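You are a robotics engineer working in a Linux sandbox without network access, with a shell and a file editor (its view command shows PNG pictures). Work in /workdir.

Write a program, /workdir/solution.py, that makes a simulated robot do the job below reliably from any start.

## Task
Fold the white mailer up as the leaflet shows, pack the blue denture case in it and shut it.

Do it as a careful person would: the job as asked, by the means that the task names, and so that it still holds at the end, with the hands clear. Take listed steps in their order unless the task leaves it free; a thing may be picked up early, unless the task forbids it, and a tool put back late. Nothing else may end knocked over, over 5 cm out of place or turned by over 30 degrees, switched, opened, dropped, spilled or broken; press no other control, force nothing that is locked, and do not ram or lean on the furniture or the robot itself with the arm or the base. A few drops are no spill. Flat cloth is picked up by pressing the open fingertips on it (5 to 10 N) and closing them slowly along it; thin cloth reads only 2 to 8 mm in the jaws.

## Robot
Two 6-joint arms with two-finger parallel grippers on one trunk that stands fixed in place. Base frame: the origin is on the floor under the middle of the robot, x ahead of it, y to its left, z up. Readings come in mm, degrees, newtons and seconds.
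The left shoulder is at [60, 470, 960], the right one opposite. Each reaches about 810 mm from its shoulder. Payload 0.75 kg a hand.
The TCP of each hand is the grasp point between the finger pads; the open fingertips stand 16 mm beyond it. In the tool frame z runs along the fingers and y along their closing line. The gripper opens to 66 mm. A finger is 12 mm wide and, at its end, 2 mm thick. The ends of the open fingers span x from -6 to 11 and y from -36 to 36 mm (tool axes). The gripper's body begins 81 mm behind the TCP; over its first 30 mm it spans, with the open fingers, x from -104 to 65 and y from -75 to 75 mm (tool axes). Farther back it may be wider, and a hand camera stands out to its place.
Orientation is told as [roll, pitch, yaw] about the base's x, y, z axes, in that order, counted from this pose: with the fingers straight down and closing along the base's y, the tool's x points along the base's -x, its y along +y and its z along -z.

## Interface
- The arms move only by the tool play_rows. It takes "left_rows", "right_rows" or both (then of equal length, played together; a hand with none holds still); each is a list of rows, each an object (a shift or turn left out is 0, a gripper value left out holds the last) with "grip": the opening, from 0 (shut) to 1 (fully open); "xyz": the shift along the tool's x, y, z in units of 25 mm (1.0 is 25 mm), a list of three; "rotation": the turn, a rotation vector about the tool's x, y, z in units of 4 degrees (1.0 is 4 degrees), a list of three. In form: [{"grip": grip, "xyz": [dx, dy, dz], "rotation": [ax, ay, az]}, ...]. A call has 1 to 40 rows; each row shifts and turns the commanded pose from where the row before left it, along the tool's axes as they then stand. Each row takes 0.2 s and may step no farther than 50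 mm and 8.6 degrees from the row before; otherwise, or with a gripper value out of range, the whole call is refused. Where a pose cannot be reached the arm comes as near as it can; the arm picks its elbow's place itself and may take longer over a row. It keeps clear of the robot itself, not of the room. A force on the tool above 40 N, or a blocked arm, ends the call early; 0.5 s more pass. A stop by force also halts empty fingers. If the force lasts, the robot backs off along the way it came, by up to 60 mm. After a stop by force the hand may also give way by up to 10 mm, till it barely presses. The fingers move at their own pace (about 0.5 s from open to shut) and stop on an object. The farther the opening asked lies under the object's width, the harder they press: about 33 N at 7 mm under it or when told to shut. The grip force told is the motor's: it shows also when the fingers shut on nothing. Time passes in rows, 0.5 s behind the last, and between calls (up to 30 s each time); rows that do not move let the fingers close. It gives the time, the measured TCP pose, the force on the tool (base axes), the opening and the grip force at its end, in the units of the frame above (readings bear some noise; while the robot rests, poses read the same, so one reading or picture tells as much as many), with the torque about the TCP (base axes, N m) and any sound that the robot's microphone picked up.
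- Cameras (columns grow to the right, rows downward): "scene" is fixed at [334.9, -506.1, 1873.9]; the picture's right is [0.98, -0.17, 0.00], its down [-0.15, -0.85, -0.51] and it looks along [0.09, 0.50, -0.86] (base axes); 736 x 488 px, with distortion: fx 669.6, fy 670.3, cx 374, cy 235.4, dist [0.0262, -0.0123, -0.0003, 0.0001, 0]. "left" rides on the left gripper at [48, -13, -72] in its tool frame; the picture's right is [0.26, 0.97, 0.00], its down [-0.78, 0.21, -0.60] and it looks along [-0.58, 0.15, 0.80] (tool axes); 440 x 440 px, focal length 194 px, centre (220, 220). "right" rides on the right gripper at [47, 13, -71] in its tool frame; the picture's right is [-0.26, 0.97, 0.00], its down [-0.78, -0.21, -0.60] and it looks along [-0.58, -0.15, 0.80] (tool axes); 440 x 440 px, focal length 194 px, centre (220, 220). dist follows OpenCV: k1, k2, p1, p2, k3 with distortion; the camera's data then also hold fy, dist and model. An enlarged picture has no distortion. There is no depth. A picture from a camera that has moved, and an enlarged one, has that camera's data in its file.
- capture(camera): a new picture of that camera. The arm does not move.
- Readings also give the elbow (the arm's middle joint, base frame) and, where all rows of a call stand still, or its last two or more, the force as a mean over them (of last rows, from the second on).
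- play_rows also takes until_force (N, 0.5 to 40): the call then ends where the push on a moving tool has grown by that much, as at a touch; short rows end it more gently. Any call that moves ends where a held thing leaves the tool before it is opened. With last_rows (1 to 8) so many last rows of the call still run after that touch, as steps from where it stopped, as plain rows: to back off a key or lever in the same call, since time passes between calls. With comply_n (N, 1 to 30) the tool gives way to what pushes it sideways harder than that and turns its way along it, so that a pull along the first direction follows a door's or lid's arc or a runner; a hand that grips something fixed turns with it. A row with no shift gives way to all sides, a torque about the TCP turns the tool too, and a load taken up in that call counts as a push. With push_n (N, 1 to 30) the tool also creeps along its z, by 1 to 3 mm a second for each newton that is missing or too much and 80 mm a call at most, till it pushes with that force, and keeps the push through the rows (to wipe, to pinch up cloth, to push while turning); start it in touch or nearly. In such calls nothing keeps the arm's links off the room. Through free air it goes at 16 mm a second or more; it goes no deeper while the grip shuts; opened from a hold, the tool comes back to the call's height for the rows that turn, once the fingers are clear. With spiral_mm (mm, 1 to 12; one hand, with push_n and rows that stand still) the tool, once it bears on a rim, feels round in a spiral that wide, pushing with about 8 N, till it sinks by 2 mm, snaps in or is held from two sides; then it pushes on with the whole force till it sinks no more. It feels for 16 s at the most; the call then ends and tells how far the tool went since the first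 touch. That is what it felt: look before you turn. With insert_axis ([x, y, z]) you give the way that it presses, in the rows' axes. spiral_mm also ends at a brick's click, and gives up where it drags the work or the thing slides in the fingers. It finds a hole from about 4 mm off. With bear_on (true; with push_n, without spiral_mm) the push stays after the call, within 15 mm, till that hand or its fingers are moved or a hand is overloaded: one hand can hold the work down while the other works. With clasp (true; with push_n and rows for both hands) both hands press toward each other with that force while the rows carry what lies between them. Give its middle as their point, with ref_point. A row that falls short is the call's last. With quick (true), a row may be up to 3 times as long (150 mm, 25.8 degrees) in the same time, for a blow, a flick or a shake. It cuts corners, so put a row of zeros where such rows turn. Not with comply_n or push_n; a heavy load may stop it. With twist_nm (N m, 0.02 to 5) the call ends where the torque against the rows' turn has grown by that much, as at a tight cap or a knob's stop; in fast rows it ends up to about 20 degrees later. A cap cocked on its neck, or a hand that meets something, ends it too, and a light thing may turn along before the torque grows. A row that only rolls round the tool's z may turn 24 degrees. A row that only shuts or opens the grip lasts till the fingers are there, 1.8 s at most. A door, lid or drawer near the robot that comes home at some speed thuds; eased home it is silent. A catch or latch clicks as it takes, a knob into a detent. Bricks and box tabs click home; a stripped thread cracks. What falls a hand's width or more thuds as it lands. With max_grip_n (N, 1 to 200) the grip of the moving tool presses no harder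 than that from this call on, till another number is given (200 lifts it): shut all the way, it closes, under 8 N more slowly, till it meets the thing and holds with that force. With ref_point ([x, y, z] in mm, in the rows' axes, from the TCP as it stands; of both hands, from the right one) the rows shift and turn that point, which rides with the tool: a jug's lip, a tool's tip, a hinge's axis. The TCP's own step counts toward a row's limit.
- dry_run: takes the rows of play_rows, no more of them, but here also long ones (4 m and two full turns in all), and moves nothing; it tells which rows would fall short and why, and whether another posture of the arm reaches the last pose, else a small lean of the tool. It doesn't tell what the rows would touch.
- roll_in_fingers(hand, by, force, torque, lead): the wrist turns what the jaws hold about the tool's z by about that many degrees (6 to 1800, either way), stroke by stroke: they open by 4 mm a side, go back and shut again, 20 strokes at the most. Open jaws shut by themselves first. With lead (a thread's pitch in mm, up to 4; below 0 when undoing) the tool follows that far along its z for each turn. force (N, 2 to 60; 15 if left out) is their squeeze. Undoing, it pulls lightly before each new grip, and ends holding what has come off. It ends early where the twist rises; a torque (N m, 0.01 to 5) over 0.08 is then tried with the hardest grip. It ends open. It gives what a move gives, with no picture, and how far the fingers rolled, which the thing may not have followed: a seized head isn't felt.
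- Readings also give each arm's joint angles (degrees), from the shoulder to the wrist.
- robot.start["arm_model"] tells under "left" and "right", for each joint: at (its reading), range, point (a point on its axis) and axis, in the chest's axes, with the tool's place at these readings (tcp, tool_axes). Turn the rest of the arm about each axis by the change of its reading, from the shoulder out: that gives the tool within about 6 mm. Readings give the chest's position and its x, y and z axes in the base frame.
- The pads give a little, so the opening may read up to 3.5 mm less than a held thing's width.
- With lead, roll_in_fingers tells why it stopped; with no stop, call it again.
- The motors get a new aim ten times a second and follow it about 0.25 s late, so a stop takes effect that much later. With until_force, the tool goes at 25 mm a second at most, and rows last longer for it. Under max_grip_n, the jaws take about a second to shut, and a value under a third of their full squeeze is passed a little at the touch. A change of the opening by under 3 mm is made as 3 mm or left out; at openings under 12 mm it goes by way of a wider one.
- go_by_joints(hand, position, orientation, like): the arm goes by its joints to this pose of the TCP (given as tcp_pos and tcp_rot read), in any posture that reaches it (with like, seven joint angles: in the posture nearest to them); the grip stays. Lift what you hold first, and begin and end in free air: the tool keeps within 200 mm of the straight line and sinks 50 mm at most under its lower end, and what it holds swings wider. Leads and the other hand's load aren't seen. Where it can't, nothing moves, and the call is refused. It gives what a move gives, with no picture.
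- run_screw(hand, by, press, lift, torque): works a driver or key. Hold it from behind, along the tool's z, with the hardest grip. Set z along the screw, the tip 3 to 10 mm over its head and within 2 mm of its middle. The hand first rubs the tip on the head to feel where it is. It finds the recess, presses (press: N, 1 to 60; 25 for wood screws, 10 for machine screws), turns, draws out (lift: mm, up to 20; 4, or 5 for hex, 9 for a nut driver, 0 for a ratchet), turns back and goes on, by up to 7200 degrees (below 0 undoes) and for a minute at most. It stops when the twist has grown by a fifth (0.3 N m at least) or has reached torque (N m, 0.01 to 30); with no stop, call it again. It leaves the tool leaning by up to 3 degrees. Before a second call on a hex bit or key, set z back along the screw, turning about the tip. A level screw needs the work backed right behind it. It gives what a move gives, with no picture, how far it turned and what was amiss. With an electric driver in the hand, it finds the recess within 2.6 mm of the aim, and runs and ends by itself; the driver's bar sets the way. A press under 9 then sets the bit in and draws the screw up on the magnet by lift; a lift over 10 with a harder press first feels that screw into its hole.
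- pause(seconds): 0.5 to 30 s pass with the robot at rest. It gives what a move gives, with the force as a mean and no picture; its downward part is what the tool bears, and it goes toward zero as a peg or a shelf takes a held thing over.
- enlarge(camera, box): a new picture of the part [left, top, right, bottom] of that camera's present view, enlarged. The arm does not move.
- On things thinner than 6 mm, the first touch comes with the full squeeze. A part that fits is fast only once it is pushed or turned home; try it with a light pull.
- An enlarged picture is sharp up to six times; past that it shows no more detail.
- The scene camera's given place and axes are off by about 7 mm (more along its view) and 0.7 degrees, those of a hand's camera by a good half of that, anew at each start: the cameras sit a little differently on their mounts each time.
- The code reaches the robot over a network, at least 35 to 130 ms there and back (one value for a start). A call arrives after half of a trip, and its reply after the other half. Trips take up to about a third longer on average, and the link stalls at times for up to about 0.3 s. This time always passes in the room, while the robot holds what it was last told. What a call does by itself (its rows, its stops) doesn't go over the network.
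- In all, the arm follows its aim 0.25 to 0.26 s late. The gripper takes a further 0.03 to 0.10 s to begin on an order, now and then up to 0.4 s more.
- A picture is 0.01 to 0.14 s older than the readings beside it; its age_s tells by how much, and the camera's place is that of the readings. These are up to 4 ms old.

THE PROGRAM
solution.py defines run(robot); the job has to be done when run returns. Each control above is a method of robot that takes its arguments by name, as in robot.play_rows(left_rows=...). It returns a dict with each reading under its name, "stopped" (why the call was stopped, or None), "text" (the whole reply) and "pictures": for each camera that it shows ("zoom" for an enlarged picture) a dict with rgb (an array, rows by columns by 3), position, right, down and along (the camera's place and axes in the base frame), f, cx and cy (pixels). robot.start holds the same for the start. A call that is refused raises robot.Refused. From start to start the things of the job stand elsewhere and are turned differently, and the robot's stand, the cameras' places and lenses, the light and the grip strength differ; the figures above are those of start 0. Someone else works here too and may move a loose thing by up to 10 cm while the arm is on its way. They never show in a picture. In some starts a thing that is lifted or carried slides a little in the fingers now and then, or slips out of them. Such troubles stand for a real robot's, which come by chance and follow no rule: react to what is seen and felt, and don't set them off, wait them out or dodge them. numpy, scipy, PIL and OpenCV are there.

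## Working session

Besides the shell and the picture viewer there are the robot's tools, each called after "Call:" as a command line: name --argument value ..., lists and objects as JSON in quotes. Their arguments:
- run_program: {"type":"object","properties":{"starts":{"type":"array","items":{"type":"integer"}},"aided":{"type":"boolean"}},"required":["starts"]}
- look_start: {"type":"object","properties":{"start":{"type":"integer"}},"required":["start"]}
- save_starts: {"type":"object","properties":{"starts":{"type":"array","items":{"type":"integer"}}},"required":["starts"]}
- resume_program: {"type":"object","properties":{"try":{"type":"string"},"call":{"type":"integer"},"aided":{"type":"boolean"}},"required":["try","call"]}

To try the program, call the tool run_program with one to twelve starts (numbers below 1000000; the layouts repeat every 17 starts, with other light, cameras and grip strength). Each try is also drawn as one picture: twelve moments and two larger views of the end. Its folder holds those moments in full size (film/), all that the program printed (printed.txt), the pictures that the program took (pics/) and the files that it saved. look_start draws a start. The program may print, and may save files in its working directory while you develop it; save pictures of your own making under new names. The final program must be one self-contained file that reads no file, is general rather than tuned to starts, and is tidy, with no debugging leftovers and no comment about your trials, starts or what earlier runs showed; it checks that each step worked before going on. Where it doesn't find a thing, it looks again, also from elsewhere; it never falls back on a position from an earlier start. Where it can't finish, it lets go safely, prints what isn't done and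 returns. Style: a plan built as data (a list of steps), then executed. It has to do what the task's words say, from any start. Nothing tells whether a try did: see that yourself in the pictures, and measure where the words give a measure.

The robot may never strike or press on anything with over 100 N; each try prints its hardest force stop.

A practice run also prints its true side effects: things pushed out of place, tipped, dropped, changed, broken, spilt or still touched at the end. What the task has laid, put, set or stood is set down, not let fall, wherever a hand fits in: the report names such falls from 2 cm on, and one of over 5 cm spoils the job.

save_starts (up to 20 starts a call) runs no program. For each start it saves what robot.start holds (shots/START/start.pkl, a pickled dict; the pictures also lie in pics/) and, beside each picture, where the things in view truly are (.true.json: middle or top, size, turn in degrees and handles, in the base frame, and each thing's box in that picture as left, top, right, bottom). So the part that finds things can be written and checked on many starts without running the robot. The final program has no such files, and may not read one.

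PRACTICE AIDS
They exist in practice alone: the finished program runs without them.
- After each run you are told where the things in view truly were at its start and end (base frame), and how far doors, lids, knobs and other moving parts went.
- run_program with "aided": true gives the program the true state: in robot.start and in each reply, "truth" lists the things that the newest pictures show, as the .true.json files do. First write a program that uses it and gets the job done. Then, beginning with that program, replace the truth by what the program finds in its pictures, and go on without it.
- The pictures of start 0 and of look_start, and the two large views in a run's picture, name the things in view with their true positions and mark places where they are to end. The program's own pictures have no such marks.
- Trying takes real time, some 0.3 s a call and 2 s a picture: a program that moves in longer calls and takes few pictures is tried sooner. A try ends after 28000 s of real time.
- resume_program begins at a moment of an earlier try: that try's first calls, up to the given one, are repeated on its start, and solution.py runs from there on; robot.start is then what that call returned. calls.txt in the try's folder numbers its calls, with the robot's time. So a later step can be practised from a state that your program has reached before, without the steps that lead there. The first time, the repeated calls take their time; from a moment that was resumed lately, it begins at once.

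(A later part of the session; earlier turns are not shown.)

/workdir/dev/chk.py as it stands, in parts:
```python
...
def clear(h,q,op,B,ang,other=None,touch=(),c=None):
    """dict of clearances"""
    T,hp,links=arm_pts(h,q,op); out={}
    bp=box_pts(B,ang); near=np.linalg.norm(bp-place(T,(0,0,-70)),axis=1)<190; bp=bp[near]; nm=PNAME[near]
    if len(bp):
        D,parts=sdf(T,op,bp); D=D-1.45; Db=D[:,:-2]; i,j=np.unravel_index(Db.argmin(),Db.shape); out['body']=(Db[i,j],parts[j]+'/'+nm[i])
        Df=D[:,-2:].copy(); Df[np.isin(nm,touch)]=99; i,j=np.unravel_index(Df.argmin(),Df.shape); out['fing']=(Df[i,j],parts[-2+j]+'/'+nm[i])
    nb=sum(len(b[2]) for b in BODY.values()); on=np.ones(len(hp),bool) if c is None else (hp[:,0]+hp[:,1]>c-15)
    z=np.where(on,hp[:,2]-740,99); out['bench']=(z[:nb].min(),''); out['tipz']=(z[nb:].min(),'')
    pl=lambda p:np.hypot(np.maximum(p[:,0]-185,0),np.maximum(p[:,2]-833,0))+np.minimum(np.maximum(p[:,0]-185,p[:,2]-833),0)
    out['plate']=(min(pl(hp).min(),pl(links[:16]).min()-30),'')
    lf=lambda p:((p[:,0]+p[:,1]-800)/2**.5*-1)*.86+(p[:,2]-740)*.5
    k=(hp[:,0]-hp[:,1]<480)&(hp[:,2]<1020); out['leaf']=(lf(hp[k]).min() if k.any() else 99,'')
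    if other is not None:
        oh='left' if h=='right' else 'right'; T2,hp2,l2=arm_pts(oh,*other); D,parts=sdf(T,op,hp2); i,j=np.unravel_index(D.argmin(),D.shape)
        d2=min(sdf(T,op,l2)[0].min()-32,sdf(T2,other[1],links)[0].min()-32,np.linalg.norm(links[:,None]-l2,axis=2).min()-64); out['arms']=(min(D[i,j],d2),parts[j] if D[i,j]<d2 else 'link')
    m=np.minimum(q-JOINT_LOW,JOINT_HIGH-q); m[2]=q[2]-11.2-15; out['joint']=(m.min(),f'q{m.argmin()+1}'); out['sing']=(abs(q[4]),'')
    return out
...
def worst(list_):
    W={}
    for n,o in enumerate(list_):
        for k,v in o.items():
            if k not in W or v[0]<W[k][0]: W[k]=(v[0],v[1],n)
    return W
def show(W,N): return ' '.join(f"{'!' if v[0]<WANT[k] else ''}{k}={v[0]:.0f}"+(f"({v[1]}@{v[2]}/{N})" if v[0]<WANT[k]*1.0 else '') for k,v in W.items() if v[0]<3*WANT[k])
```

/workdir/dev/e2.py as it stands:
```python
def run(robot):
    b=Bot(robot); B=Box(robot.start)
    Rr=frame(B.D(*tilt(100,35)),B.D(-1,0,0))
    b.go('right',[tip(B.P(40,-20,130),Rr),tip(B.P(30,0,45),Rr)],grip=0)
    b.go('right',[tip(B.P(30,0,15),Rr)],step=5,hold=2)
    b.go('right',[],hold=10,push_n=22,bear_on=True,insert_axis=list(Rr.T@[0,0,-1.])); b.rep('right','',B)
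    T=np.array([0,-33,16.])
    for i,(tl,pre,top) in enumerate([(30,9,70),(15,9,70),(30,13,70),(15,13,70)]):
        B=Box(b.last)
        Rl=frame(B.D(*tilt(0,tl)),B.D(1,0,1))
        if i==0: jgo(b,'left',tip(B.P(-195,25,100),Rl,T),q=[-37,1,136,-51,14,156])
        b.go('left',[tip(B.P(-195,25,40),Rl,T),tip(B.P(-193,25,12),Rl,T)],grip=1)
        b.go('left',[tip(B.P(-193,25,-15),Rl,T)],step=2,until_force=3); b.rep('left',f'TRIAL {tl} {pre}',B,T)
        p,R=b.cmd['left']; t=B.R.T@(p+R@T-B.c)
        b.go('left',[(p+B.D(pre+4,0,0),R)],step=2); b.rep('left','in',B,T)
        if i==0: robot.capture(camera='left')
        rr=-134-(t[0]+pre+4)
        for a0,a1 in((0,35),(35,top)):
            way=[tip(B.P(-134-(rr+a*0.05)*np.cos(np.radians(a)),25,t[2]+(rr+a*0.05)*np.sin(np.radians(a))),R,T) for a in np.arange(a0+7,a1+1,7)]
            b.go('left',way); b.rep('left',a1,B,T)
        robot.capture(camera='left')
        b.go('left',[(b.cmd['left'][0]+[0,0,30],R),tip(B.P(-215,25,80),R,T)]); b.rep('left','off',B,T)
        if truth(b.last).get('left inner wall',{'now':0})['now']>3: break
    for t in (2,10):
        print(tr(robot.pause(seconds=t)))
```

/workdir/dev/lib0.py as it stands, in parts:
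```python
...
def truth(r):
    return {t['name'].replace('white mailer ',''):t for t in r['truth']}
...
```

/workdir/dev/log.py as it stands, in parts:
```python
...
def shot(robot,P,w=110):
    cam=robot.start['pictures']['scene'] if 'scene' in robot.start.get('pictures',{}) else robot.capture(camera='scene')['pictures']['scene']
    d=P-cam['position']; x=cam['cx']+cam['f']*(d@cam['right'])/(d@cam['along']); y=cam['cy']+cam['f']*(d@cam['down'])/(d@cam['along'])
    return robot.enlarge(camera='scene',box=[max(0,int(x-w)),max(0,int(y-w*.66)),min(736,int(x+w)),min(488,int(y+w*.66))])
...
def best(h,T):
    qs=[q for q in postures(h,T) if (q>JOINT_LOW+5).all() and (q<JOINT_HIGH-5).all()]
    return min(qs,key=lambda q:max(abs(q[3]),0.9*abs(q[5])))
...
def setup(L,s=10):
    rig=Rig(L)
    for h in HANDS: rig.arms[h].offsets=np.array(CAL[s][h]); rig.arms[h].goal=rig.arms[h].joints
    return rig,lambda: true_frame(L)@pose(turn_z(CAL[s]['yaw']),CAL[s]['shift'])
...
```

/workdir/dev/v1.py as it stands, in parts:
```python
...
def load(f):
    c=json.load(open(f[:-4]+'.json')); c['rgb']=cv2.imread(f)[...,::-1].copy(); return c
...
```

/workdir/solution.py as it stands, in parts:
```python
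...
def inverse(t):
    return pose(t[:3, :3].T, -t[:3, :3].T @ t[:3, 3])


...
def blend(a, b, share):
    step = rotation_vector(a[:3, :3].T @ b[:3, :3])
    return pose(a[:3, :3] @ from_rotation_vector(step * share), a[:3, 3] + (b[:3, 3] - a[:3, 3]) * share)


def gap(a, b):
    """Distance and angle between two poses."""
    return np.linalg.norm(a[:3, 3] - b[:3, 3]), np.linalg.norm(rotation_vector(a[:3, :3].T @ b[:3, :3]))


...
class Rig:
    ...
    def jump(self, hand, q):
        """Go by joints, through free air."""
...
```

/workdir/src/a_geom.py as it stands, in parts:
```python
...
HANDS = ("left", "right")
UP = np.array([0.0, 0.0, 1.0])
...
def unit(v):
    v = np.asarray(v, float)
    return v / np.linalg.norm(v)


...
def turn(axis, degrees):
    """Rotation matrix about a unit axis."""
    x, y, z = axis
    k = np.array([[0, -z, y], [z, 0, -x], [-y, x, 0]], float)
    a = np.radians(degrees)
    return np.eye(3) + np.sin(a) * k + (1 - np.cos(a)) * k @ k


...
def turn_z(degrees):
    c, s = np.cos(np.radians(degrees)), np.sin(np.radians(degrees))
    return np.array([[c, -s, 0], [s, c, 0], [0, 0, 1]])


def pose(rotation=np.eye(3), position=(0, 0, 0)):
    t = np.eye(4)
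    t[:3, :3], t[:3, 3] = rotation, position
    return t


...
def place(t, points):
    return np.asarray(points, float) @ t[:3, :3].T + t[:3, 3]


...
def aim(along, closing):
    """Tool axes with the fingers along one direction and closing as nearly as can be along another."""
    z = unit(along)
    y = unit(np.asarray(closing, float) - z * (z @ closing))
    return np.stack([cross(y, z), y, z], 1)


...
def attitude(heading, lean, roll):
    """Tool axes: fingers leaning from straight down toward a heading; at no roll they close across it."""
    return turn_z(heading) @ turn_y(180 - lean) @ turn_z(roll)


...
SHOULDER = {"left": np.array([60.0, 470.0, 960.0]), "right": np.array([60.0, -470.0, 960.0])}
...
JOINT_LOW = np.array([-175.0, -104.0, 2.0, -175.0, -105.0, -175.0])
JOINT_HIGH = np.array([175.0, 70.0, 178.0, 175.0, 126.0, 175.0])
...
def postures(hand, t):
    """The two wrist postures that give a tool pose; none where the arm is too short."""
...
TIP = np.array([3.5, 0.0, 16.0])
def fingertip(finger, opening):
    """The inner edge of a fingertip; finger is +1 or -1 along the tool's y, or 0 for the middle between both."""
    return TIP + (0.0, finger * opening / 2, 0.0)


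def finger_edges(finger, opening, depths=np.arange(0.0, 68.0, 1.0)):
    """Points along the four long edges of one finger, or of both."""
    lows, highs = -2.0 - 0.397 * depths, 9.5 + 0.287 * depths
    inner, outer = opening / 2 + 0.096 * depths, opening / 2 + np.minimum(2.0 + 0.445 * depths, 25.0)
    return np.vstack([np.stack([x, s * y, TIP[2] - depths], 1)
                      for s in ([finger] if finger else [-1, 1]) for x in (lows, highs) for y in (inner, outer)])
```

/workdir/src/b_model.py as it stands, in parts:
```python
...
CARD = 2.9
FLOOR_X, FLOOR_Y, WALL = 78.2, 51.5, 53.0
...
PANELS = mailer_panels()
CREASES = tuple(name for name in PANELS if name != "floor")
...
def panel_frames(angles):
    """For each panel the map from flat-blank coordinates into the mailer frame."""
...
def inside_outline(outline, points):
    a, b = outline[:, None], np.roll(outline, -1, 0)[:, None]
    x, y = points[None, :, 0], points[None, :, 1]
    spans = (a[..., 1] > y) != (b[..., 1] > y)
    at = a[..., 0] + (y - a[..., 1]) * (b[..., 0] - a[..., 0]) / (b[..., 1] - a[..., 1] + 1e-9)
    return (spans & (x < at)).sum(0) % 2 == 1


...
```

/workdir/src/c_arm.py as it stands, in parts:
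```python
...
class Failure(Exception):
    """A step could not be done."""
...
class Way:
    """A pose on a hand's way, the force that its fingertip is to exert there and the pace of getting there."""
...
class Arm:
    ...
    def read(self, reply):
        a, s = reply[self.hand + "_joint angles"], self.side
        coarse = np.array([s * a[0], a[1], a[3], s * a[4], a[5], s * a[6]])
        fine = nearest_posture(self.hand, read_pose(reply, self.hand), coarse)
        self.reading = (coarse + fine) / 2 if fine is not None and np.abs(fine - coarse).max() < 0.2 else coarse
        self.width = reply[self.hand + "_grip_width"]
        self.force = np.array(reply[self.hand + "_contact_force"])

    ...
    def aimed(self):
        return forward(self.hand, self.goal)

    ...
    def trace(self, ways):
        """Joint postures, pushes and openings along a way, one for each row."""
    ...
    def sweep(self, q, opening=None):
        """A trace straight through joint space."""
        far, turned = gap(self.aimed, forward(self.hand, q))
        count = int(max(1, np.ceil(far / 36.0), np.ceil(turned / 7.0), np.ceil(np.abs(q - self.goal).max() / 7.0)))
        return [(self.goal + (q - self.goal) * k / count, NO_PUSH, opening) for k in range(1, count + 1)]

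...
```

```bash
cd /workdir && cat > src/e_job.py <<'E'


# ---------------------------------------------------------------- handling the mailer

READY = {"left": np.array([-25.0, -22.0, 112.0, 0.0, 75.0, 0.0]), "right": np.array([25.0, -22.0, 112.0, 0.0, 75.0, 0.0])}
MIRROR = {"left": -1, "right": 1}
OTHER = {"left": "right", "right": "left"}


def mirror_attitude(angles, side):
    heading, lean, roll = angles
    return (heading, lean, roll) if side > 0 else (180 - heading, lean, -roll)


def easy_posture(hand, tool, margin=4.0):
    """The posture with the wrist bent forward, if the tool pose can be reached so."""
    options = postures(hand, tool)
    if options and (options[0] > JOINT_LOW + margin).all() and (options[0] < JOINT_HIGH - margin).all():
        return options[0]
    return None


@dataclass
class Key:
    """A moment of a fold: the creases' angles, and the tool's attitude and opening at it."""
    angles: tuple
    attitude: tuple
    opening: float = 0.0
    force: float = 0.0


def between_keys(keys, step=9.0):
    out = [keys[0]]
    for a, b in zip(keys, keys[1:]):
        count = max(1, int(np.ceil(np.abs(np.subtract(b.angles, a.angles)).sum() / step)))
        for share in np.arange(1, count + 1) / count:
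            out.append(Key(*(np.add(u, np.subtract(v, u) * share) for u, v in zip(vars(a).values(), vars(b).values()))))
    return out


class Bench:
    """The arms at work on the mailer, with what is known of its place and its creases."""

    def __init__(self, rig):
        self.rig = rig
        self.box = np.eye(4)
        self.angles = dict.fromkeys(CREASES, 0.0)

    def at(self, point, axes, tip=TIP):
        """The tool pose that puts a fingertip at a point; point and axes are in the mailer frame."""
        return self.box @ pose(axes, np.asarray(point, float) - axes @ tip)

    def shifted(self, tool, offset):
        return pose(tool[:3, :3], tool[:3, 3] + self.box[:3, :3] @ offset)

    def touch(self, panel, spot, angles, key, finger):
        """The way point at which a finger just touches a panel's outer face, with its tip over a spot of it."""
        frame = panel_frames({**self.angles, **angles})[panel]
        axes, tip = attitude(*key.attitude), fingertip(finger, key.opening)
        flat = (finger_edges(finger, key.opening) - tip) @ axes.T @ frame[:3, :3] + (*spot, 0.0)
        depth = flat[inside_outline(PANELS[panel][3], flat), 2].max()
        return Way(self.at(place(frame, (*spot, -depth)), axes, tip), key.force * self.box[:3, :3] @ frame[:3, 2],
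                   pace=12.0, opening=key.opening)

    def travel(self, hand, tool, opening=None):
        """Through free air to a pose."""
        q = easy_posture(hand, tool)
        if q is None:
            raise Failure(f"the {hand} arm cannot reach its work")
        self.rig.play({hand: self.rig.arms[hand].sweep(q, opening)})

    def approach(self, hand, tool, offsets, opening, tip=TIP):
        """Come up to a pose by way of places beside it, and stop exactly at the last of them."""
        self.rig.arms[hand].point = tip
        stops = [self.shifted(tool, offset) for offset in offsets]
        self.travel(hand, stops[0], opening)
        if len(stops) > 1:
            self.rig.move(hand, *(Way(stop) for stop in stops[1:]))
        self.rig.settle(hand)

    def withdraw(self, hand, offsets, rest=True):
        arm = self.rig.arms[hand]
        self.rig.move(hand, *(Way(self.shifted(arm.aimed, offset), pace=20.0) for offset in offsets))
        if rest:
            self.rest(hand)

    def rest(self, hand):
        self.rig.play({hand: self.rig.arms[hand].sweep(READY[hand])})

    def press(self, hand, spot, angles, opening, force):
        """Hold a flat panel down with both fingertips."""
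        axes = attitude(*angles)
        low = ((finger_edges(0, opening, np.zeros(1)) - TIP) @ axes.T)[:, 2].min()
        tool = self.at((*spot, CARD - low), axes)
        back = -axes[:, 2]
        self.approach(hand, tool, [90 * back + (0, 0, 20), 8 * back], opening)
        self.rig.move(hand, Way(tool, pace=5.0), Way(tool, -force * UP))

    def unpress(self, hand, rest=True):
        arm = self.rig.arms[hand]
        back = -self.box[:3, :3].T @ arm.aimed[:3, 2]
        self.withdraw(hand, [(0, 0, 0), (0, 0, 5), 90 * back + (0, 0, 20)], rest)

    def on_front_wall(self, x, angle, sway, roll, radius=26.0):
        """The tool pose for holding the front wall from above, swayed in the wall's plane."""
        frame = panel_frames({"front": angle})["front"]
        along = frame[:3, :3] @ (np.sin(np.radians(sway)), np.cos(np.radians(sway)), 0.0)
        return self.at(place(frame, (x, -FLOOR_Y - radius, CARD / 2)), aim(along, roll * frame[:3, 2]))

    def grip(self, hand, tool, opening=26.0, back=80.0):
        away = -self.box[:3, :3].T @ tool[:3, 2]
        self.approach(hand, tool, [(back + 30) * away, 12 * away], opening)
        self.rig.move(hand, Way(tool, pace=8.0))
        self.rig.move(hand, Way(tool, opening=0.0), Way(tool), Way(tool))

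    def ungrip(self, hand, opening=24.0, back=100.0, rest=True):
        tool = self.rig.arms[hand].aimed
        self.rig.move(hand, Way(tool), Way(tool, opening=opening), Way(tool))
        self.withdraw(hand, [-back * self.box[:3, :3].T @ tool[:3, 2]], rest)

    def arc(self, panel, spot, creases, keys, finger):
        return [self.touch(panel, spot, dict(zip(creases, key.angles)), key, finger) for key in between_keys(keys)]
E
cat > dev/dry.py <<'E'
import glob,sys,pickle
for f in sorted(glob.glob('/workdir/src/[a-y]*.py')): exec(compile(open(f).read(),f,'exec'))
exec(open('/workdir/dev/chk.py').read())
np.set_printoptions(precision=0,suppress=True,linewidth=200)
START=pickle.load(open('/workdir/shots/10/start.pkl','rb'))
class DryRobot:
    start=START
    def pause(s,**k): return None
class DryRig(Rig):
    def __init__(s):
        super().__init__(DryRobot()); s.rec=[]; s.tags={}
        for h in HANDS: s.arms[h].goal=READY[h].copy()
    def take(s,r): return r
    def move(s,hand,*ways,**k):
        for w in ways:
            tag=getattr(w,'tag',None)
            if tag: s.b.angles.update(tag.get('ang',{})); s.b.box=tag.get('box',s.b.box); s.touch[hand]=tag.get('touch',s.touch[hand])
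            s.play({hand:s.arms[hand].trace([w])})
    def play(s,traces,**k):
        for h,tr in traces.items():
            a=s.arms[h]
            for q,p,op in tr:
                a.goal,a.push=q,p
                if op is not None: a.opening=op
                o=s.arms[OTHER[h]]; s.rec.append((h,q,a.opening,s.b.box,dict(s.b.angles),(o.goal,o.opening),s.touch[h]))
    def settle(s,*a,**k): pass
class DryBench(Bench):
    def __init__(s,box,c=None,**ang):
        rig=DryRig(); super().__init__(rig); rig.b=s; rig.touch={h:() for h in HANDS}; s.box=box; s.c=c; s.angles.update(ang); s.quiet=False
    def touch(s,panel,spot,angles,key,finger):
        w=super().touch(panel,spot,angles,key,finger); w.tag=dict(ang=angles,touch=(panel,)); return w
    def press(s,hand,spot,*a,**k): s.rig.touch[hand]=('floor','right inner','left inner'); super().press(hand,spot,*a,**k)
    def on_front_wall(s,*a,**k): s.rig.touch={h:('front',) for h in HANDS}; return super().on_front_wall(*a,**k)
    def report(s,name):
        rec=s.rig.rec; s.rig.rec=[]
        if not rec: return
        W=worst([clear(*r,c=s.c) for r in rec]); Q=np.array([r[1] for r in rec])
        if not s.quiet: print(f'{name:14s}',rec[-1][0][0],show(W,len(rec)),'| q',Q[-1])
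        return W
def box_at(x,y,yaw): return pose(turn_z(yaw),(x,y,740.))
E
cat > dev/seq.py <<'E'
def front_wall(b,say):
    b.press('left',(-15,14),(-35,35,0),30,20); say('hold')
    A=(90,55,90); spot=(28,-90)
    keys=[Key((0,),A,36,0),Key((15,),A,36,3),Key((140,),A,36,4)]
    ways=b.arc('front',spot,('front',),keys,-1)
    b.approach('right',ways[0].tool,[(0,-60,90),(0,-45,0),(0,0,-5)],36,fingertip(-1,36)); say('under')
    b.rig.move('right',*ways); say('front')
    b.rig.take(b.rig.robot.pause(seconds=14))
    b.rig.move('right',*b.arc('front',spot,('front',),[Key((140,),A,36),Key((78,),A,36)],-1)); b.angles['front']=83
    b.withdraw('right',[(0,-20,5),(0,-40,80)],rest=False); say('front off')
    b.unpress('left'); say('unpress')
def tilt_tag(b,w,B,t):
    w.tag=dict(box=B@pose(turn((1,0,0),t),np.array([0,-51.5,0])-turn((1,0,0),t)@[0,-51.5,0])); return w
def back_wall_1(b,say,mark=lambda:0):
    B=b.box; a0=b.angles['front']
    b.grip('right',b.on_front_wall(28,a0,0,1)); say('grip')
    ways=[tilt_tag(b,Way(b.on_front_wall(28,a0-t,0,1)),B,t*0.7) for t in(10,20,32)]
    home=[tilt_tag(b,Way(b.on_front_wall(28,a0-t,0,1)),B,t) for t in(16,)]
    b.rig.move('right',*ways); say('tilt'); mark()
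    tilted=b.box; b.box=B
    spot=(-94,163); A0=(-5,70,0); A1=(-25,65,0)
    keys=[Key((28,),A0,0,0),Key((40,),A0,0,1.5),Key((100,),A1,0,2)]
    ways=b.arc('left wing',spot,('back',),keys,0)
    pre=[b.shifted(ways[0].tool,o) for o in [(-70,10,60),(-45,10,0),(0,10,0)]]; off=b.shifted(home[0].tool,(0,0,0))
    b.box=tilted; b.rig.arms['left'].point=TIP; b.travel('left',pre[0],0); b.rig.move('left',*map(Way,pre[1:])); b.rig.settle('left'); say('under wing')
    b.rig.move('right',*home); b.ungrip('right',rest=False); say('let down'); b.box=B
    b.press('right',(25,5),(130,20,0),30,20); say('hold')
    b.rig.move('left',*ways); say('back 1')
    b.rig.move('left',*b.arc('left wing',spot,('back',),[Key((100,),A1),Key((48,),A0)],0)); b.angles['back']=52
    b.withdraw('left',[(-50,10,0),(-70,10,60)]); say('back off')
    b.unpress('right'); say('unpress')
E
cat > dev/d1.py <<'E'
exec(open('/workdir/dev/dry.py').read()); exec(open('/workdir/dev/seq.py').read())
for c,X in((215,340),(260,380),(345,400)):
    print('c',c); b=DryBench(box_at(X,c+99-X,-45),c)
    front_wall(b,b.report); back_wall_1(b,b.report)
E
python3 dev/d1.py
```

```text
c 215
hold           l tipz=3 sing=17 | q [-54.  41.  98. -57.  17.  78.]
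under          r !plate=-39(@25/28) arms=57 joint=15 sing=38 fing=4 | q [  63.   37.  135. -160.   48.  -93.]
front          r !plate=-9(@0/17) !arms=16(rail@15/17) joint=16 sing=32 | q [  60.   33.  124. -157.   32. -101.]
front off      r !plate=1(@9/14) !arms=16(rail@1/14) joint=18 sing=26 | q [  64.    7.  140. -142.   26. -114.]
unpress        l tipz=3 arms=35 sing=17 | q [-25. -22. 112.   0.  75.   0.]
grip           r plate=42 sing=27 | q [ 56.  33.  98.  -2.  42. 103.]Traceback (most recent call last):
  File "/workdir/dev/d1.py", line 4, in <module>
    front_wall(b,b.report); back_wall_1(b,b.report)
                            ~~~~~~~~~~~^^^^^^^^^^^^
  File "<string>", line 19, in back_wall_1
  File "<string>", line 18, in move
  File "/workdir/src/c_arm.py", line 82, in trace
    raise Failure(f"the {self.hand} arm cannot follow its way")
Failure: the right arm cannot follow its way
```

```bash
cd /workdir && cat >> dev/dry.py <<'E'
class Par:
    """P(name,default,sigma): tunable"""
    def __init__(s,val=None): s.val=val or {}; s.seen={}
    def __call__(s,n,d,sg):
        d=np.array(d,float); s.seen[n]=(d,np.zeros_like(d)+sg); v=s.val.get(n,d); return tuple(v) if v.ndim else float(v)
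def cost_of(case,val,stride=2):
    P=Par(val); tot=0
    for b,fn in case():
        b.quiet=True
        try: fn(b,lambda n:None,P)
        except (Failure,ValueError): tot+=50/(1+len(b.rig.rec)/30)+20
        rec=b.rig.rec
        if rec:
            W=worst([clear(*r,c=b.c) for r in rec[::-stride]]); Q=np.array([r[1] for r in rec])
            tot+=sum(max(0,(WANT[k]*1.5-v[0])/max(WANT[k],6))**2*(0 if k=='tipz' and v[0]>0 else 1) for k,v in W.items())
            tot+=(max(0,np.abs(Q[:,3]).max()-105)/25)**2+(max(0,np.abs(Q[:,5]).max()-145)/20)**2
    return tot+0.05*sum((((val.get(n,d)-d)/(sg+1e-9))**2).sum() for n,(d,sg) in P.seen.items()),P
def _job(v): return cost_of(_CASE,v)[0]
def optimise(case,gens=10,pop=16,seed=0):
    import multiprocessing as mp
    global _CASE; _CASE=case; rng=np.random.default_rng(seed); c0,P=cost_of(case,{}); best=(c0,{n:d for n,(d,_) in P.seen.items()}); mean=dict(best[1]); sc=1.0
    with mp.Pool(2) as pool:
        for g in range(gens):
            vs=[{n:mean[n]+sc*sg*rng.normal(size=d.shape) for n,(d,sg) in P.seen.items()} for _ in range(pop)]
            cs=pool.map(_job,vs); el=sorted(list(zip(cs,vs))+[best],key=lambda t:t[0])[:4]; best=el[0]
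            mean={n:sum(w*v[n] for w,(_,v) in zip((.45,.27,.18,.1),el)) for n in mean}; sc*=0.86
    print('cost',round(c0,2),'->',round(best[0],2),{n:np.round(v).astype(int).tolist() for n,v in best[1].items()})
    run_case(case,best[1]); return best[1]
def run_case(case,val=None):
    for b,fn in case():
        print('--',b.box[:2,3])
        try: fn(b,b.report,Par(val))
        except Failure as e: b.report('FAILED'); print(e)
E
cat > dev/seq.py <<'E'
def front_wall(b,say,P):
    b.press('left',(P('hx',-20,8),14),P('hold',(-35,35,0),(15,7,0)),30,20); say('hold')
    A=P('A',(120,52,90),(10,3,10)); A1=P('A1',(120,45,90),(12,8,15)); spot=(P('x',35,8),-90)
    keys=[Key((0,),A,36,0),Key((15,),A,36,3),Key((140,),A1,36,4)]
    ways=b.arc('front',spot,('front',),keys,-1)
    b.approach('right',ways[0].tool,[(30,-40,90),(20,-35,-3),(0,0,-6)],36,fingertip(-1,36)); say('under')
    b.rig.move('right',*ways); say('front')
    b.rig.take(b.rig.robot.pause(seconds=14))
    b.rig.move('right',*b.arc('front',spot,('front',),[Key((140,),A1,36),Key((78,),A1,36)],-1)); b.angles['front']=83
    b.withdraw('right',[(5,-20,8),(20,-30,80)],rest=False); say('front off')
    b.unpress('left'); say('unpress')
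def tilt_tag(b,w,B,t):
    w.tag=dict(box=B@pose(turn((1,0,0),t),np.array([0,-51.5,0])-turn((1,0,0),t)@[0,-51.5,0]),ang=dict(front=83)); return w
def back_wall_1(b,say,P):
    B=b.box; a0=b.angles['front']; sw=P('sway',-25,8); x=P('gx',32,5)
    b.grip('right',b.on_front_wall(x,a0,sw,1)); say('grip')
    ways=[tilt_tag(b,Way(b.on_front_wall(x,a0-t,sw,1)),B,t*0.7) for t in(10,20,32)]
    home=[tilt_tag(b,Way(b.on_front_wall(x,a0-t,sw,1)),B,t) for t in(16,)]
    b.rig.move('right',*ways); say('tilt')
    tilted=b.box; b.box=B
    spot=(-94,163); A0=P('A0',(-10,70,0),(10,3,10)); A1=P('A1',(-25,65,0),(10,5,15))
    keys=[Key((28,),A0,0,0),Key((40,),A0,0,1.5),Key((105,),A1,0,2)]
    ways=b.arc('left wing',spot,('back',),keys,0)
    pre=[b.shifted(ways[0].tool,o) for o in [(-70,10,60),(-45,10,0),(0,10,0)]]
    b.box=tilted; b.rig.arms['left'].point=TIP; b.travel('left',pre[0],0); b.rig.move('left',*map(Way,pre[1:])); b.rig.settle('left'); say('under wing')
    if hasattr(b.rig,'touch'): b.rig.touch['left']=('left wing',)
    b.rig.move('right',*home); b.ungrip('right',rest=False); say('let down'); b.box=B
    b.press('right',(P('hx',25,8),P('hy',0,3)),P('hold',(125,20,0),(15,6,0)),30,20); say('hold')
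    b.rig.move('left',*ways); say('back 1')
    b.rig.move('left',*b.arc('left wing',spot,('back',),[Key((105,),A1),Key((48,),A0)],0)); b.angles['back']=52
    b.withdraw('left',[(-50,10,0),(-70,10,60)]); say('back off')
    b.unpress('right'); say('unpress')
def back_wall_2(b,say,P):
    b.press('right',(165,20),P('hold',(125,25,0),(15,7,0)),30,22); say('hold')
    spot=(P('x',30,10),158); A0=P('A0',(-50,82,90),(10,5,15)); A1=P('A1',(-40,45,60),(15,10,25))
    keys=[Key((52,),A0,0,0),Key((65,),A0,0,2),Key((150,),A1,0,2.5)]
    ways=b.arc('lid',spot,('back',),keys,0)
    b.approach('left',ways[0].tool,[(-150,70,90),(-120,60,0),(0,10,-5)],0); say('behind')
    b.rig.move('left',*ways); say('back 2')
    b.rig.take(b.rig.robot.pause(seconds=14))
    b.rig.move('left',*b.arc('lid',spot,('back',),[Key((150,),A1),Key((80,),(A0[0],70,A0[2]))],0)); b.angles['back']=87
    b.withdraw('left',[(-20,25,0),(-130,50,100)]); say('back off')
    b.unpress('right'); say('unpress')
E
cat > dev/d1.py <<'E'
exec(open('/workdir/dev/dry.py').read()); exec(open('/workdir/dev/seq.py').read())
def edge(fn,**ang): return lambda:[(DryBench(box_at(X,c+99-X,-45),c,**ang),fn) for c,X in((215,350),(345,390))]
import time; t=time.time()
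optimise(edge(front_wall),8); print(time.time()-t)
optimise(edge(back_wall_1,front=83),8)
optimise(edge(back_wall_2,front=83,back=54),10); print(time.time()-t)
E
OMP_NUM_THREADS=1 OPENBLAS_NUM_THREADS=1 python3 dev/d1.py
```

```text
cost 5.82 -> 1.53 {'hx': -26, 'hold': [-40, 34, 0], 'A': [134, 53, 103], 'A1': [127, 53, 106], 'x': 35}
-- [350. -36.]
hold           l tipz=3 sing=22 | q [-53.  42.  95. -54.  22.  79.]
under          r tipz=3 sing=44 !fing=0(f+1/front@19/20) | q [ 36.  40. 125. 116.  45. -60.]
front          r !fing=-0(f-1/right front ear@0/17) arms=36 sing=36 | q [ 39.  34. 116. 111.  36. -38.]
front off      r arms=36 sing=36 | q [ 34.  12. 131.  95.  37. -25.]
unpress        l tipz=3 arms=53 sing=22 | q [-25. -22. 112.   0.  75.   0.]
-- [390.  54.]
hold           l tipz=3 sing=26 | q [-41.  37. 105. -65.  26. 101.]
under          r tipz=3 joint=24 sing=37 !fing=0(f+1/front@19/20) | q [ 43.  46. 105. 108.  37. -42.]
front          r !fing=-0(f-1/right front ear@0/17) arms=36 sing=29 | q [ 45.  44.  93.  96.  29. -16.]
front off      r arms=36 sing=29 | q [ 42.  23. 111.  89.  31. -10.]
unpress        l tipz=3 arms=53 sing=26 | q [-25. -22. 112.   0.  75.   0.]
15.703120231628418
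cost 92.79 -> 6.85 {'sway': -31, 'gx': 26, 'A0': [-34, 62, -5], 'A1': [-38, 54, -20]}
-- [350. -36.]
grip           r fing=3 | q [40. 37. 99. 43. 49. 53.]
tilt           r !fing=2(f+1/right front ear@4/6) sing=34 | q [ 38.  33. 124. 107.  37. -27.]
under wing     l bench=14 joint=14 | q [ -23.   39.  121. -113.   52.  154.]
let down       r !fing=2(f+1/right front ear@1/11) sing=34 | q [ 30.  17. 118.  55.  45.  29.]
hold           r body=10 !fing=-1(f+1/front@24/26) tipz=3 sing=31 | q [ 50.  39.  94.  20.  31. -46.]
back 1         l bench=14 arms=54 joint=20 sing=30 | q [ -48.   20.  124. -114.   30.  119.]
back off       l arms=54 joint=19 sing=30 | q [-25. -22. 112.  -0.  75.   0.]
unpress        r body=10 !fing=-1(f+1/front@0/18) tipz=3 sing=31 | q [ 25. -22. 112.   0.  75.   0.]
-- [390.  54.]
grip           r joint=19 fing=3 | q [45. 51. 70. 37. 58. 68.]
tilt           r !fing=2(f+1/right front ear@4/6) joint=22 sing=31 | q [ 45.  41. 102.  94.  31.  -5.]
under wing     l bench=14 !leaf=-5(@26/27) joint=20 | q [ -7.  40. 118. -95.  57. 149.]
let down       r !fing=2(f+1/right front ear@1/11) sing=32 | q [38. 29. 97. 49. 47. 44.]
hold           r body=10 !fing=-1(f+1/front@25/26) tipz=3 joint=14 | q [ 52.  56.  60.  13.  47. -35.]
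back 1         l bench=14 !leaf=3(@0/21) arms=54 sing=40 | q [-31.  17. 130. -99.  40. 119.]
back off       l leaf=32 arms=54 joint=24 sing=40 | q [-25. -22. 112.   0.  75.   0.]
unpress        r body=10 !fing=-1(f+1/front@0/20) tipz=3 joint=14 | q [ 25. -22. 112.   0.  75.   0.]
cost 105.37 -> 9.32 {'hold': [106, 35, 0], 'x': -7, 'A0': [-34, 71, 64], 'A1': [-43, 51, 140]}
-- [350. -36.]
hold           r tipz=3 sing=18 body=19 | q [ 32.  39. 101.  65.  18. -88.]
behind         l body=14 | q [ -30.   44.  107. -118.   54. -144.]
back 2         l !body=3(rail/tuck@0/25) !fing=-1(f+1/tuck@0/25) plate=28 sing=25 | q [ -55.   39.   98.  -96.   25. -101.]
back off       l body=12 !fing=-4(f+1/tuck@15/50) plate=26 joint=20 sing=25 | q [-25. -22. 112.   0.  75.   0.]
unpress        r body=19 tipz=3 sing=18 | q [ 25. -22. 112.   0.  75.   0.]
-- [390.  54.]
hold           r tipz=3 joint=19 sing=24 body=19 | q [ 38.  51.  76.  34.  24. -51.]
behind         l !leaf=-18(@25/32) joint=24 body=14 | q [ -16.   44.  106. -104.   61. -147.]
back 2         l !body=3(rail/tuck@0/25) !fing=-1(f+1/tuck@0/25) leaf=34 sing=34 | q [-43.  34. 109. -95.  34. -91.]
back off       l body=12 !fing=-4(f+1/tuck@15/50) joint=16 sing=34 | q [-25. -22. 112.   0.  75.   0.]
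unpress        r body=19 tipz=3 joint=19 sing=24 | q [ 25. -22. 112.   0.  75.   0.]
68.59487342834473
```

```bash
cd /workdir && sed -i 's/(p\[:,0\]+p\[:,1\]-800)/(p[:,0]+p[:,1]-(800 if c is None else max(800,c+550)))/' dev/chk.py && python3 - <<'E'
s=open('dev/seq.py').read()
s=s.replace("P('hx',-20,8),14),P('hold',(-35,35,0)","P('hx',-26,8),14),P('hold',(-40,34,0)").replace("(120,52,90),(10,3,10)","(128,53,100),(6,3,10)").replace("(120,45,90),(12,8,15)","(127,53,104),(12,8,15)")
s=s.replace("P('sway',-25,8); x=P('gx',32,5)","P('sway',-28,8); x=P('gx',24,5)").replace("(-10,70,0),(10,3,10)","(-28,63,-5),(10,3,10)").replace("(-25,65,0),(10,5,15)","(-38,56,-20),(10,5,15)").replace("P('hy',0,3)),P('hold',(125,20,0)","P('hy',5,3)),P('hold',(125,14,0)")
s=s.replace("P('hold',(125,25,0)","P('hold',(108,33,0)").replace("P('x',30,10),158","P('x',0,10),162").replace("(-50,82,90),(10,5,15)","(-36,75,66),(10,5,15)").replace("(-40,45,60),(15,10,25)","(-43,51,110),(15,10,25)")
s+='''
def drag(b,target,hand='left',att=(-15,8,0),spot=(0,-3),op=60,force=5):
    b.press(hand,spot,att,op,force); arm=b.rig.arms[hand]; rel=inverse(b.box)@arm.aimed
    far,turned=gap(b.box,target); n=int(max(1,far/12,turned/3)); ways=[]
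    for k in range(1,n+1):
        Bk=blend(b.box,target,k/n); w=Way(Bk@rel,-force*UP,pace=15); w.tag=dict(box=Bk); ways.append(w)
    b.rig.move(hand,*ways); b.box=target; b.unpress(hand)
'''
open('dev/seq.py','w').write(s)
E
cat > mk.sh <<'E'
#!/bin/bash
cat src/[a-y]*.py dev/log.py dev/seq.py dev/$1.py > solution.py
python3 -m py_compile solution.py && rm -rf __pycache__
E
cat >> dev/log.py <<'E'
def bench(L,s=10,resume=False):
    rig,box=setup(L,s); b=Bench(rig)
    if resume:
        for h in HANDS: rig.jump(h,READY[h]); rig.arms[h].opening=rig.arms[h].width
    def look(pic=True):
        if pic: L.capture(camera='scene')
        b.box=box()
        for k,t in L.truth.items():
            if k in b.angles and 'now' in t: b.angles[k]=t['now']
    def say(n):
        iB=inverse(b.box); print(f'[{L.n}] {n} t={L.last["time_s"]:.0f}',*[f"{h[0]}:e{place(iB@a.tool,a.point)-place(iB@a.aimed,a.point)} F{iB[:3,:3]@a.force}" for h,a in rig.arms.items() if np.abs(a.goal-READY[h]).max()>1],tr(L))
    return b,look,say
def P0(n,d,s): return d
def box_at(x,y,yaw): return pose(turn_z(yaw),(x,y,740.))
E
cat > dev/e11.py <<'E'
def main(L):
    b,look,say=bench(L,resume=True); look()
    drag(b,box_at(370,-2,-45)); look(); say('dragged')
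    def say2(n):
        say(n)
        if n in('under','tilt','under wing','let down','back 1','behind','back 2'): shot(L,b.box[:3,3],130)
    front_wall(b,say2,P0); look(); say('front done')
    back_wall_1(b,say2,P0); look(); say('back1 done')
    back_wall_2(b,say2,P0); look(); say('back2 done')
E
./mk.sh e11; cat > dev/d1.py <<'E'
exec(open('/workdir/dev/dry.py').read()); exec(open('/workdir/dev/seq.py').read())
def edge(fn,**ang): return lambda:[(DryBench(box_at(X,c+99-X,-45),c,**ang),fn) for c,X in((269,370),)]
run_case(edge(front_wall));run_case(edge(back_wall_1,front=83));run_case(edge(back_wall_2,front=83,back=54))
E
python3 dev/d1.py
```

```text
-- [370.  -2.]
hold           l tipz=3 sing=23 | q [-48.  40.  98. -57.  23.  87.]
under          r sing=39 !fing=2(f+1/front@21/22) | q [ 40.  41. 120. 124.  41. -61.]
front          r !fing=1(f-1/right front ear@0/17) arms=34 sing=33 | q [ 41.  38. 108. 107.  33. -33.]
front off      r arms=34 sing=33 | q [ 37.  16. 123.  94.  35. -22.]
unpress        l tipz=3 arms=52 sing=23 | q [-25. -22. 112.   0.  75.   0.]
-- [370.  -2.]
grip           r fing=7 | q [43. 41. 89. 38. 51. 62.]
tilt           r fing=6 sing=30 | q [ 42.  35. 117. 106.  31. -21.]
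under wing     l bench=13 leaf=57 joint=12 | q [ -18.   38.  124. -116.   54.  157.]
let down       r fing=6 sing=29 | q [ 35.  21. 111.  50.  43.  38.]
hold           r body=16 fing=7 tipz=3 joint=21 sing=43 | q [ 52.  49.  74.   9.  46. -34.]
back 1         l bench=13 arms=39 joint=17 sing=36 | q [ -41.   19.  127. -110.   36.  121.]
back off       l arms=39 joint=16 sing=36 | q [-25. -22. 112.   0.  75.   0.]
unpress        r body=16 fing=7 tipz=3 joint=21 | q [ 25. -22. 112.   0.  75.   0.]
-- [370.  -2.]
hold           r tipz=3 sing=23 body=22 | q [ 34.  44.  89.  43.  23. -65.]
behind         l bench=23 leaf=29 body=14 | q [ -24.   46.  103. -111.   61. -144.]
back 2         l !body=3(rail/tuck@0/25) !fing=-1(f+1/tuck@0/25) plate=38 arms=71 sing=28 | q [ -51.   38.  101.  -96.   28. -128.]
back off       l body=12 !fing=-3(f+1/tuck@15/50) plate=38 arms=72 joint=17 sing=28 | q [-25. -22. 112.  -0.  75.   0.]
unpress        r body=22 tipz=3 sing=23 | q [ 25. -22. 112.   0.  75.   0.]
```

Call:
run_program --starts '[10]' --aided true

```text
start 10: the program crashed; ended at 29 s after 18 calls; force stops 1, the hardest at 44 N; side effects: lab box is still touched; lab box front is still touched; picture: runs/022_start10/film.png
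truly, at the start (base frame, mm): white mailer middle [429.0, 57.0, 741.0], turned -40.0 degrees; blue denture case middle [570.0, -127.0, 754.0], turned 92.0 degrees; white mailer inside top [431.0, 60.0, 743.0], turned -40.0 degrees; white mailer left back ear middle [404.0, 178.0, 741.0], turned to 0.0 degrees (shut 90.0, open 0.0); white mailer left wall top middle [325.0, 144.0, 741.0], turned to 0.0 degrees (shut 90.0, open 0.0); white mailer left outer wall middle [348.0, 125.0, 741.0], turned to -0.0 degrees (shut 90.0, open 0.0); white mailer left inner wall middle [303.0, 163.0, 741.0], turned to 0.0 degrees (shut 90.0, open 0.0); white mailer left lid wing middle [463.0, 231.0, 741.0], turned to 0.0 degrees (shut 90.0, open 0.0); white mailer back wall middle [479.0, 117.0, 741.0], turned to -0.0 degrees (shut 90.0, open 0.0); white mailer left front ear middle [305.0, 61.0, 741.0], turned to -0.0 degrees (shut 90.0, open 0.0); white mailer lid middle [528.0, 175.0, 741.0], turned to -0.0 degrees (shut 90.0, open 0.0); white mailer front wall middle [379.0, -2.0, 741.0], turned to 0.0 degrees (shut 90.0, open 0.0); white mailer tuck flap middle [575.0, 231.0, 741.0], turned to -0.0 degrees (shut 90.0, open 0.0); white mailer right front ear middle [454.0, -64.0, 741.0], turned to -0.0 degrees (shut 90.0, open 0.0); white mailer right back ear middle [552.0, 53.0, 741.0], turned to 0.0 degrees (shut 90.0, open 0.0); white mailer right lid wing middle [594.0, 120.0, 741.0], turned to 0.0 degrees (shut 90.0, open 0.0)
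truly, at the end (base frame, mm): white mailer middle [384.0, 10.0, 741.0], turned -38.0 degrees; blue denture case middle [571.0, -132.0, 754.0], turned 97.0 degrees; white mailer inside top [387.0, 13.0, 743.0], turned -38.0 degrees; white mailer front wall middle [336.0, -51.0, 741.0], turned to -0.0 degrees (shut 90.0, open 0.0); white mailer right front ear middle [413.0, -110.0, 742.0], turned to 0.0 degrees (shut 90.0, open 0.0); white mailer back wall middle [433.0, 72.0, 741.0], turned to 0.0 degrees (shut 90.0, open 0.0); white mailer left outer wall middle [302.0, 75.0, 742.0], turned to 0.0 degrees (shut 90.0, open 0.0); white mailer left back ear middle [355.0, 131.0, 742.0], turned to 0.0 degrees (shut 90.0, open 0.0); white mailer left wall top middle [278.0, 94.0, 742.0], turned to -0.0 degrees (shut 90.0, open 0.0); white mailer right outer wall middle [467.0, -55.0, 742.0], turned to 0.0 degrees (shut 90.0, open 0.0); white mailer left front ear middle [260.0, 10.0, 742.0], turned to 0.0 degrees (shut 90.0, open 0.0); white mailer right wall top middle [490.0, -73.0, 742.0], turned to 0.0 degrees (shut 90.0, open 0.0); white mailer left inner wall middle [255.0, 112.0, 742.0], turned to -0.0 degrees (shut 90.0, open 0.0); white mailer lid middle [480.0, 132.0, 742.0], turned to 0.0 degrees (shut 90.0, open 0.0); white mailer right back ear middle [508.0, 11.0, 742.0], turned to 0.0 degrees (shut 90.0, open 0.0); white mailer left lid wing middle [412.0, 186.0, 742.0], turned to 0.0 degrees (shut 90.0, open 0.0)
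truly, parts that move: white mailer left back ear turns from 90 (shut) to 0 (open) degrees: 0 at the start, 0 to 0 on the way, 0 at the end; white mailer left wall top turns from 90 (shut) to 0 (open) degrees: 0 at the start, 0 to 0 on the way, -0 at the end; white mailer left outer wall turns from 90 (shut) to 0 (open) degrees: -0 at the start, -0 to -0 on the way, 0 at the end; white mailer left inner wall turns from 90 (shut) to 0 (open) degrees: 0 at the start, 0 to 0 on the way, -0 at the end; white mailer left lid wing turns from 90 (shut) to 0 (open) degrees: 0 at the start, 0 to 0 on the way, 0 at the end; white mailer back wall turns from 90 (shut) to 0 (open) degrees: -0 at the start, -0 to -0 on the way, 0 at the end; white mailer left front ear turns from 90 (shut) to 0 (open) degrees: -0 at the start, -0 to -0 on the way, 0 at the end; white mailer lid turns from 90 (shut) to 0 (open) degrees: -0 at the start, -0 to -0 on the way, 0 at the end
[10] dragged t=15 [384.0, 10.0, 742.0] y-38.0 t0 
[15] hold t=23 l:e[-1.5  1.7 -0.3] F[-2.5  0.3 23.6] [384.0, 10.0, 741.0] y-38.0 t0 
   >> 18 ['stopped in row 1 (right hand): the force on the tool passed its limit at 44 N (the readings are from after the stop); the commanded pose is now the measured one']
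Traceback (most recent call last):
  File "solution.py", line 598, in run
    try: main(L)
         ~~~~^^^
  File "solution.py", line 690, in main
    front_wall(b,say2,P0); look(); say('front done')
    ~~~~~~~~~~^^^^^^^^^^^
  File "solution.py", line 639, in front_wall
    b.approach('right',ways[0].tool,[(30,-40,90),(20,-35,-3),(0,0,-6)],36,fingertip(-1,36)); say('under')
    ~~~~~~~~~~^^^^^^^^^^^^^^^^^^^^^^^^^^^^^^^^^^^^^^^^^^^^^^^^^^^^^^^^^^^^^^^^^^^^^^^^^^^^^
  File "solution.py", line 522, in approach
    self.rig.settle(hand)
    ~~~~~~~~~~~~~~~^^^^^^
  File "solution.py", line 432, in settle
    self.play({hand: [(arm.goal, arm.push, None)]})
    ~~~~~~~~~^^^^^^^^^^^^^^^^^^^^^^^^^^^^^^^^^^^^^^
  File "solution.py", line 417, in play
    raise Failure("an arm was stopped on its way")
<run_path>.Failure: an arm was stopped on its way
```

```bash
cd /workdir && python3 - <<'E'
s=open('dev/seq.py').read()
s=s[:s.index('def drag(')]
s+='''
def drag(b,target,spots=dict(left=(-105,10),right=(105,10)),force=5):
    rel={}
    for h in HANDS:
        d=b.box[:3,:3].T@(place(b.box,(*spots[h],0))-SHOULDER[h])
        b.press(h,spots[h],(np.degrees(np.arctan2(d[1],d[0])),22,0),0,force); rel[h]=b.rig.arms[h].aimed
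    far,turned=gap(b.box,target); n=int(max(1,far/10,turned/3)); tr_={}
    for h in HANDS:
        p0=place(b.box,(*spots[h],0)); P=[place(blend(b.box,target,k/n),(*spots[h],0)) for k in range(n+1)]
        ways=[Way(pose(rel[h][:3,:3],rel[h][:3,3]+q-p0),force*(0.5*unit(q-p+1e-6)-UP),pace=99) for p,q in zip(P,P[1:])]
        tr_[h]=b.rig.arms[h].trace(ways)
    b.rig.play(tr_); b.box=target
    for h in HANDS: b.unpress(h)
'''
open('dev/seq.py','w').write(s)
E
sed -i "s/drag(b,box_at(370,-2,-45)); look(); say('dragged')/E=box_at(352,16,-45); drag(b,E); look(); say('dragged'); assert gap(E,b.box)[0]<8/" dev/e11.py; ./mk.sh e11
```

```text
(no output)
```

Call:
run_program --starts '[10]' --aided true

```text
start 10: the program crashed; ended at 29 s after 20 calls; force stops 0; side effects: none; picture: runs/023_start10/film.png
truly, at the start (base frame, mm): white mailer middle [429.0, 57.0, 741.0], turned -40.0 degrees; blue denture case middle [570.0, -127.0, 754.0], turned 92.0 degrees; white mailer inside top [431.0, 60.0, 743.0], turned -40.0 degrees; white mailer left back ear middle [404.0, 178.0, 741.0], turned to 0.0 degrees (shut 90.0, open 0.0); white mailer left wall top middle [325.0, 144.0, 741.0], turned to 0.0 degrees (shut 90.0, open 0.0); white mailer left outer wall middle [348.0, 125.0, 741.0], turned to -0.0 degrees (shut 90.0, open 0.0); white mailer left inner wall middle [303.0, 163.0, 741.0], turned to 0.0 degrees (shut 90.0, open 0.0); white mailer left lid wing middle [463.0, 231.0, 741.0], turned to 0.0 degrees (shut 90.0, open 0.0); white mailer back wall middle [479.0, 117.0, 741.0], turned to -0.0 degrees (shut 90.0, open 0.0); white mailer left front ear middle [305.0, 61.0, 741.0], turned to -0.0 degrees (shut 90.0, open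 0.0); white mailer lid middle [528.0, 175.0, 741.0], turned to -0.0 degrees (shut 90.0, open 0.0); white mailer front wall middle [379.0, -2.0, 741.0], turned to 0.0 degrees (shut 90.0, open 0.0); white mailer tuck flap middle [575.0, 231.0, 741.0], turned to -0.0 degrees (shut 90.0, open 0.0); white mailer right front ear middle [454.0, -64.0, 741.0], turned to -0.0 degrees (shut 90.0, open 0.0); white mailer right back ear middle [552.0, 53.0, 741.0], turned to 0.0 degrees (shut 90.0, open 0.0); white mailer right lid wing middle [594.0, 120.0, 741.0], turned to 0.0 degrees (shut 90.0, open 0.0)
truly, at the end (base frame, mm): white mailer middle [358.0, 19.0, 742.0], turned -43.0 degrees; blue denture case middle [570.0, -129.0, 754.0], turned 94.0 degrees; white mailer inside top [361.0, 22.0, 743.0], turned -43.0 degrees; white mailer left lid wing middle [400.0, 191.0, 742.0], turned to 0.0 degrees (shut 90.0, open 0.0); leaflet middle [621.0, 400.0, 873.0], turned -53.0 degrees; white mailer left back ear middle [339.0, 141.0, 742.0], turned to 0.0 degrees (shut 90.0, open 0.0); white mailer left inner wall middle [238.0, 130.0, 742.0], turned to 0.0 degrees (shut 90.0, open 0.0); white mailer tuck flap middle [512.0, 185.0, 742.0], turned to 0.0 degrees (shut 90.0, open 0.0); white mailer left wall top middle [259.0, 111.0, 742.0], turned to 0.1 degrees (shut 90.0, open 0.0); white mailer right front ear middle [377.0, -104.0, 742.0], turned to 0.0 degrees (shut 90.0, open 0.0); white mailer lid middle [463.0, 132.0, 742.0], turned to -0.0 degrees (shut 90.0, open 0.0); white mailer left outer wall middle [281.0, 90.0, 742.0], turned to -0.0 degrees (shut 90.0, open 0.0); white mailer back wall middle [411.0, 76.0, 742.0], turned to -0.0 degrees (shut 90.0,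 open 0.0); white mailer right inner wall middle [478.0, -93.0, 742.0], turned to 0.0 degrees (shut 90.0, open 0.0); white mailer right wall top middle [457.0, -73.0, 742.0], turned to 0.2 degrees (shut 90.0, open 0.0); white mailer front wall middle [305.0, -38.0, 742.0], turned to 0.0 degrees (shut 90.0, open 0.0)
truly, parts that move: white mailer left back ear turns from 90 (shut) to 0 (open) degrees: 0 at the start, 0 to 0 on the way, 0 at the end; white mailer left wall top turns from 90 (shut) to 0 (open) degrees: 0 at the start, 0 to 0.1 on the way, 0.1 at the end; white mailer left outer wall turns from 90 (shut) to 0 (open) degrees: -0 at the start, -0 to -0 on the way, -0 at the end; white mailer left inner wall turns from 90 (shut) to 0 (open) degrees: 0 at the start, 0 to 0 on the way, 0 at the end; white mailer left lid wing turns from 90 (shut) to 0 (open) degrees: 0 at the start, 0 to 0 on the way, 0 at the end; white mailer back wall turns from 90 (shut) to 0 (open) degrees: -0 at the start, -0 to -0 on the way, -0 at the end; white mailer left front ear turns from 90 (shut) to 0 (open) degrees: -0 at the start, -0 to -0 on the way, 0 at the end; white mailer lid turns from 90 (shut) to 0 (open) degrees: -0 at the start, -0 to -0 on the way, -0 at the end
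[20] dragged t=29 [358.0, 19.0, 742.0] y-43.0 t0 
Traceback (most recent call last):
  File "solution.py", line 598, in run
    try: main(L)
         ~~~~^^^
  File "solution.py", line 693, in main
    E=box_at(352,16,-45); drag(b,E); look(); say('dragged'); assert gap(E,b.box)[0]<8
                                                                    ^^^^^^^^^^^^^^^^^
AssertionError
```

```bash
cd /workdir && sed -i "s/E=box_at(352,16,-45); drag(b,E); look(); say('dragged'); assert gap(E,b.box)\[0\]<8//" dev/e11.py; ./mk.sh e11
```

```text
(no output)
```

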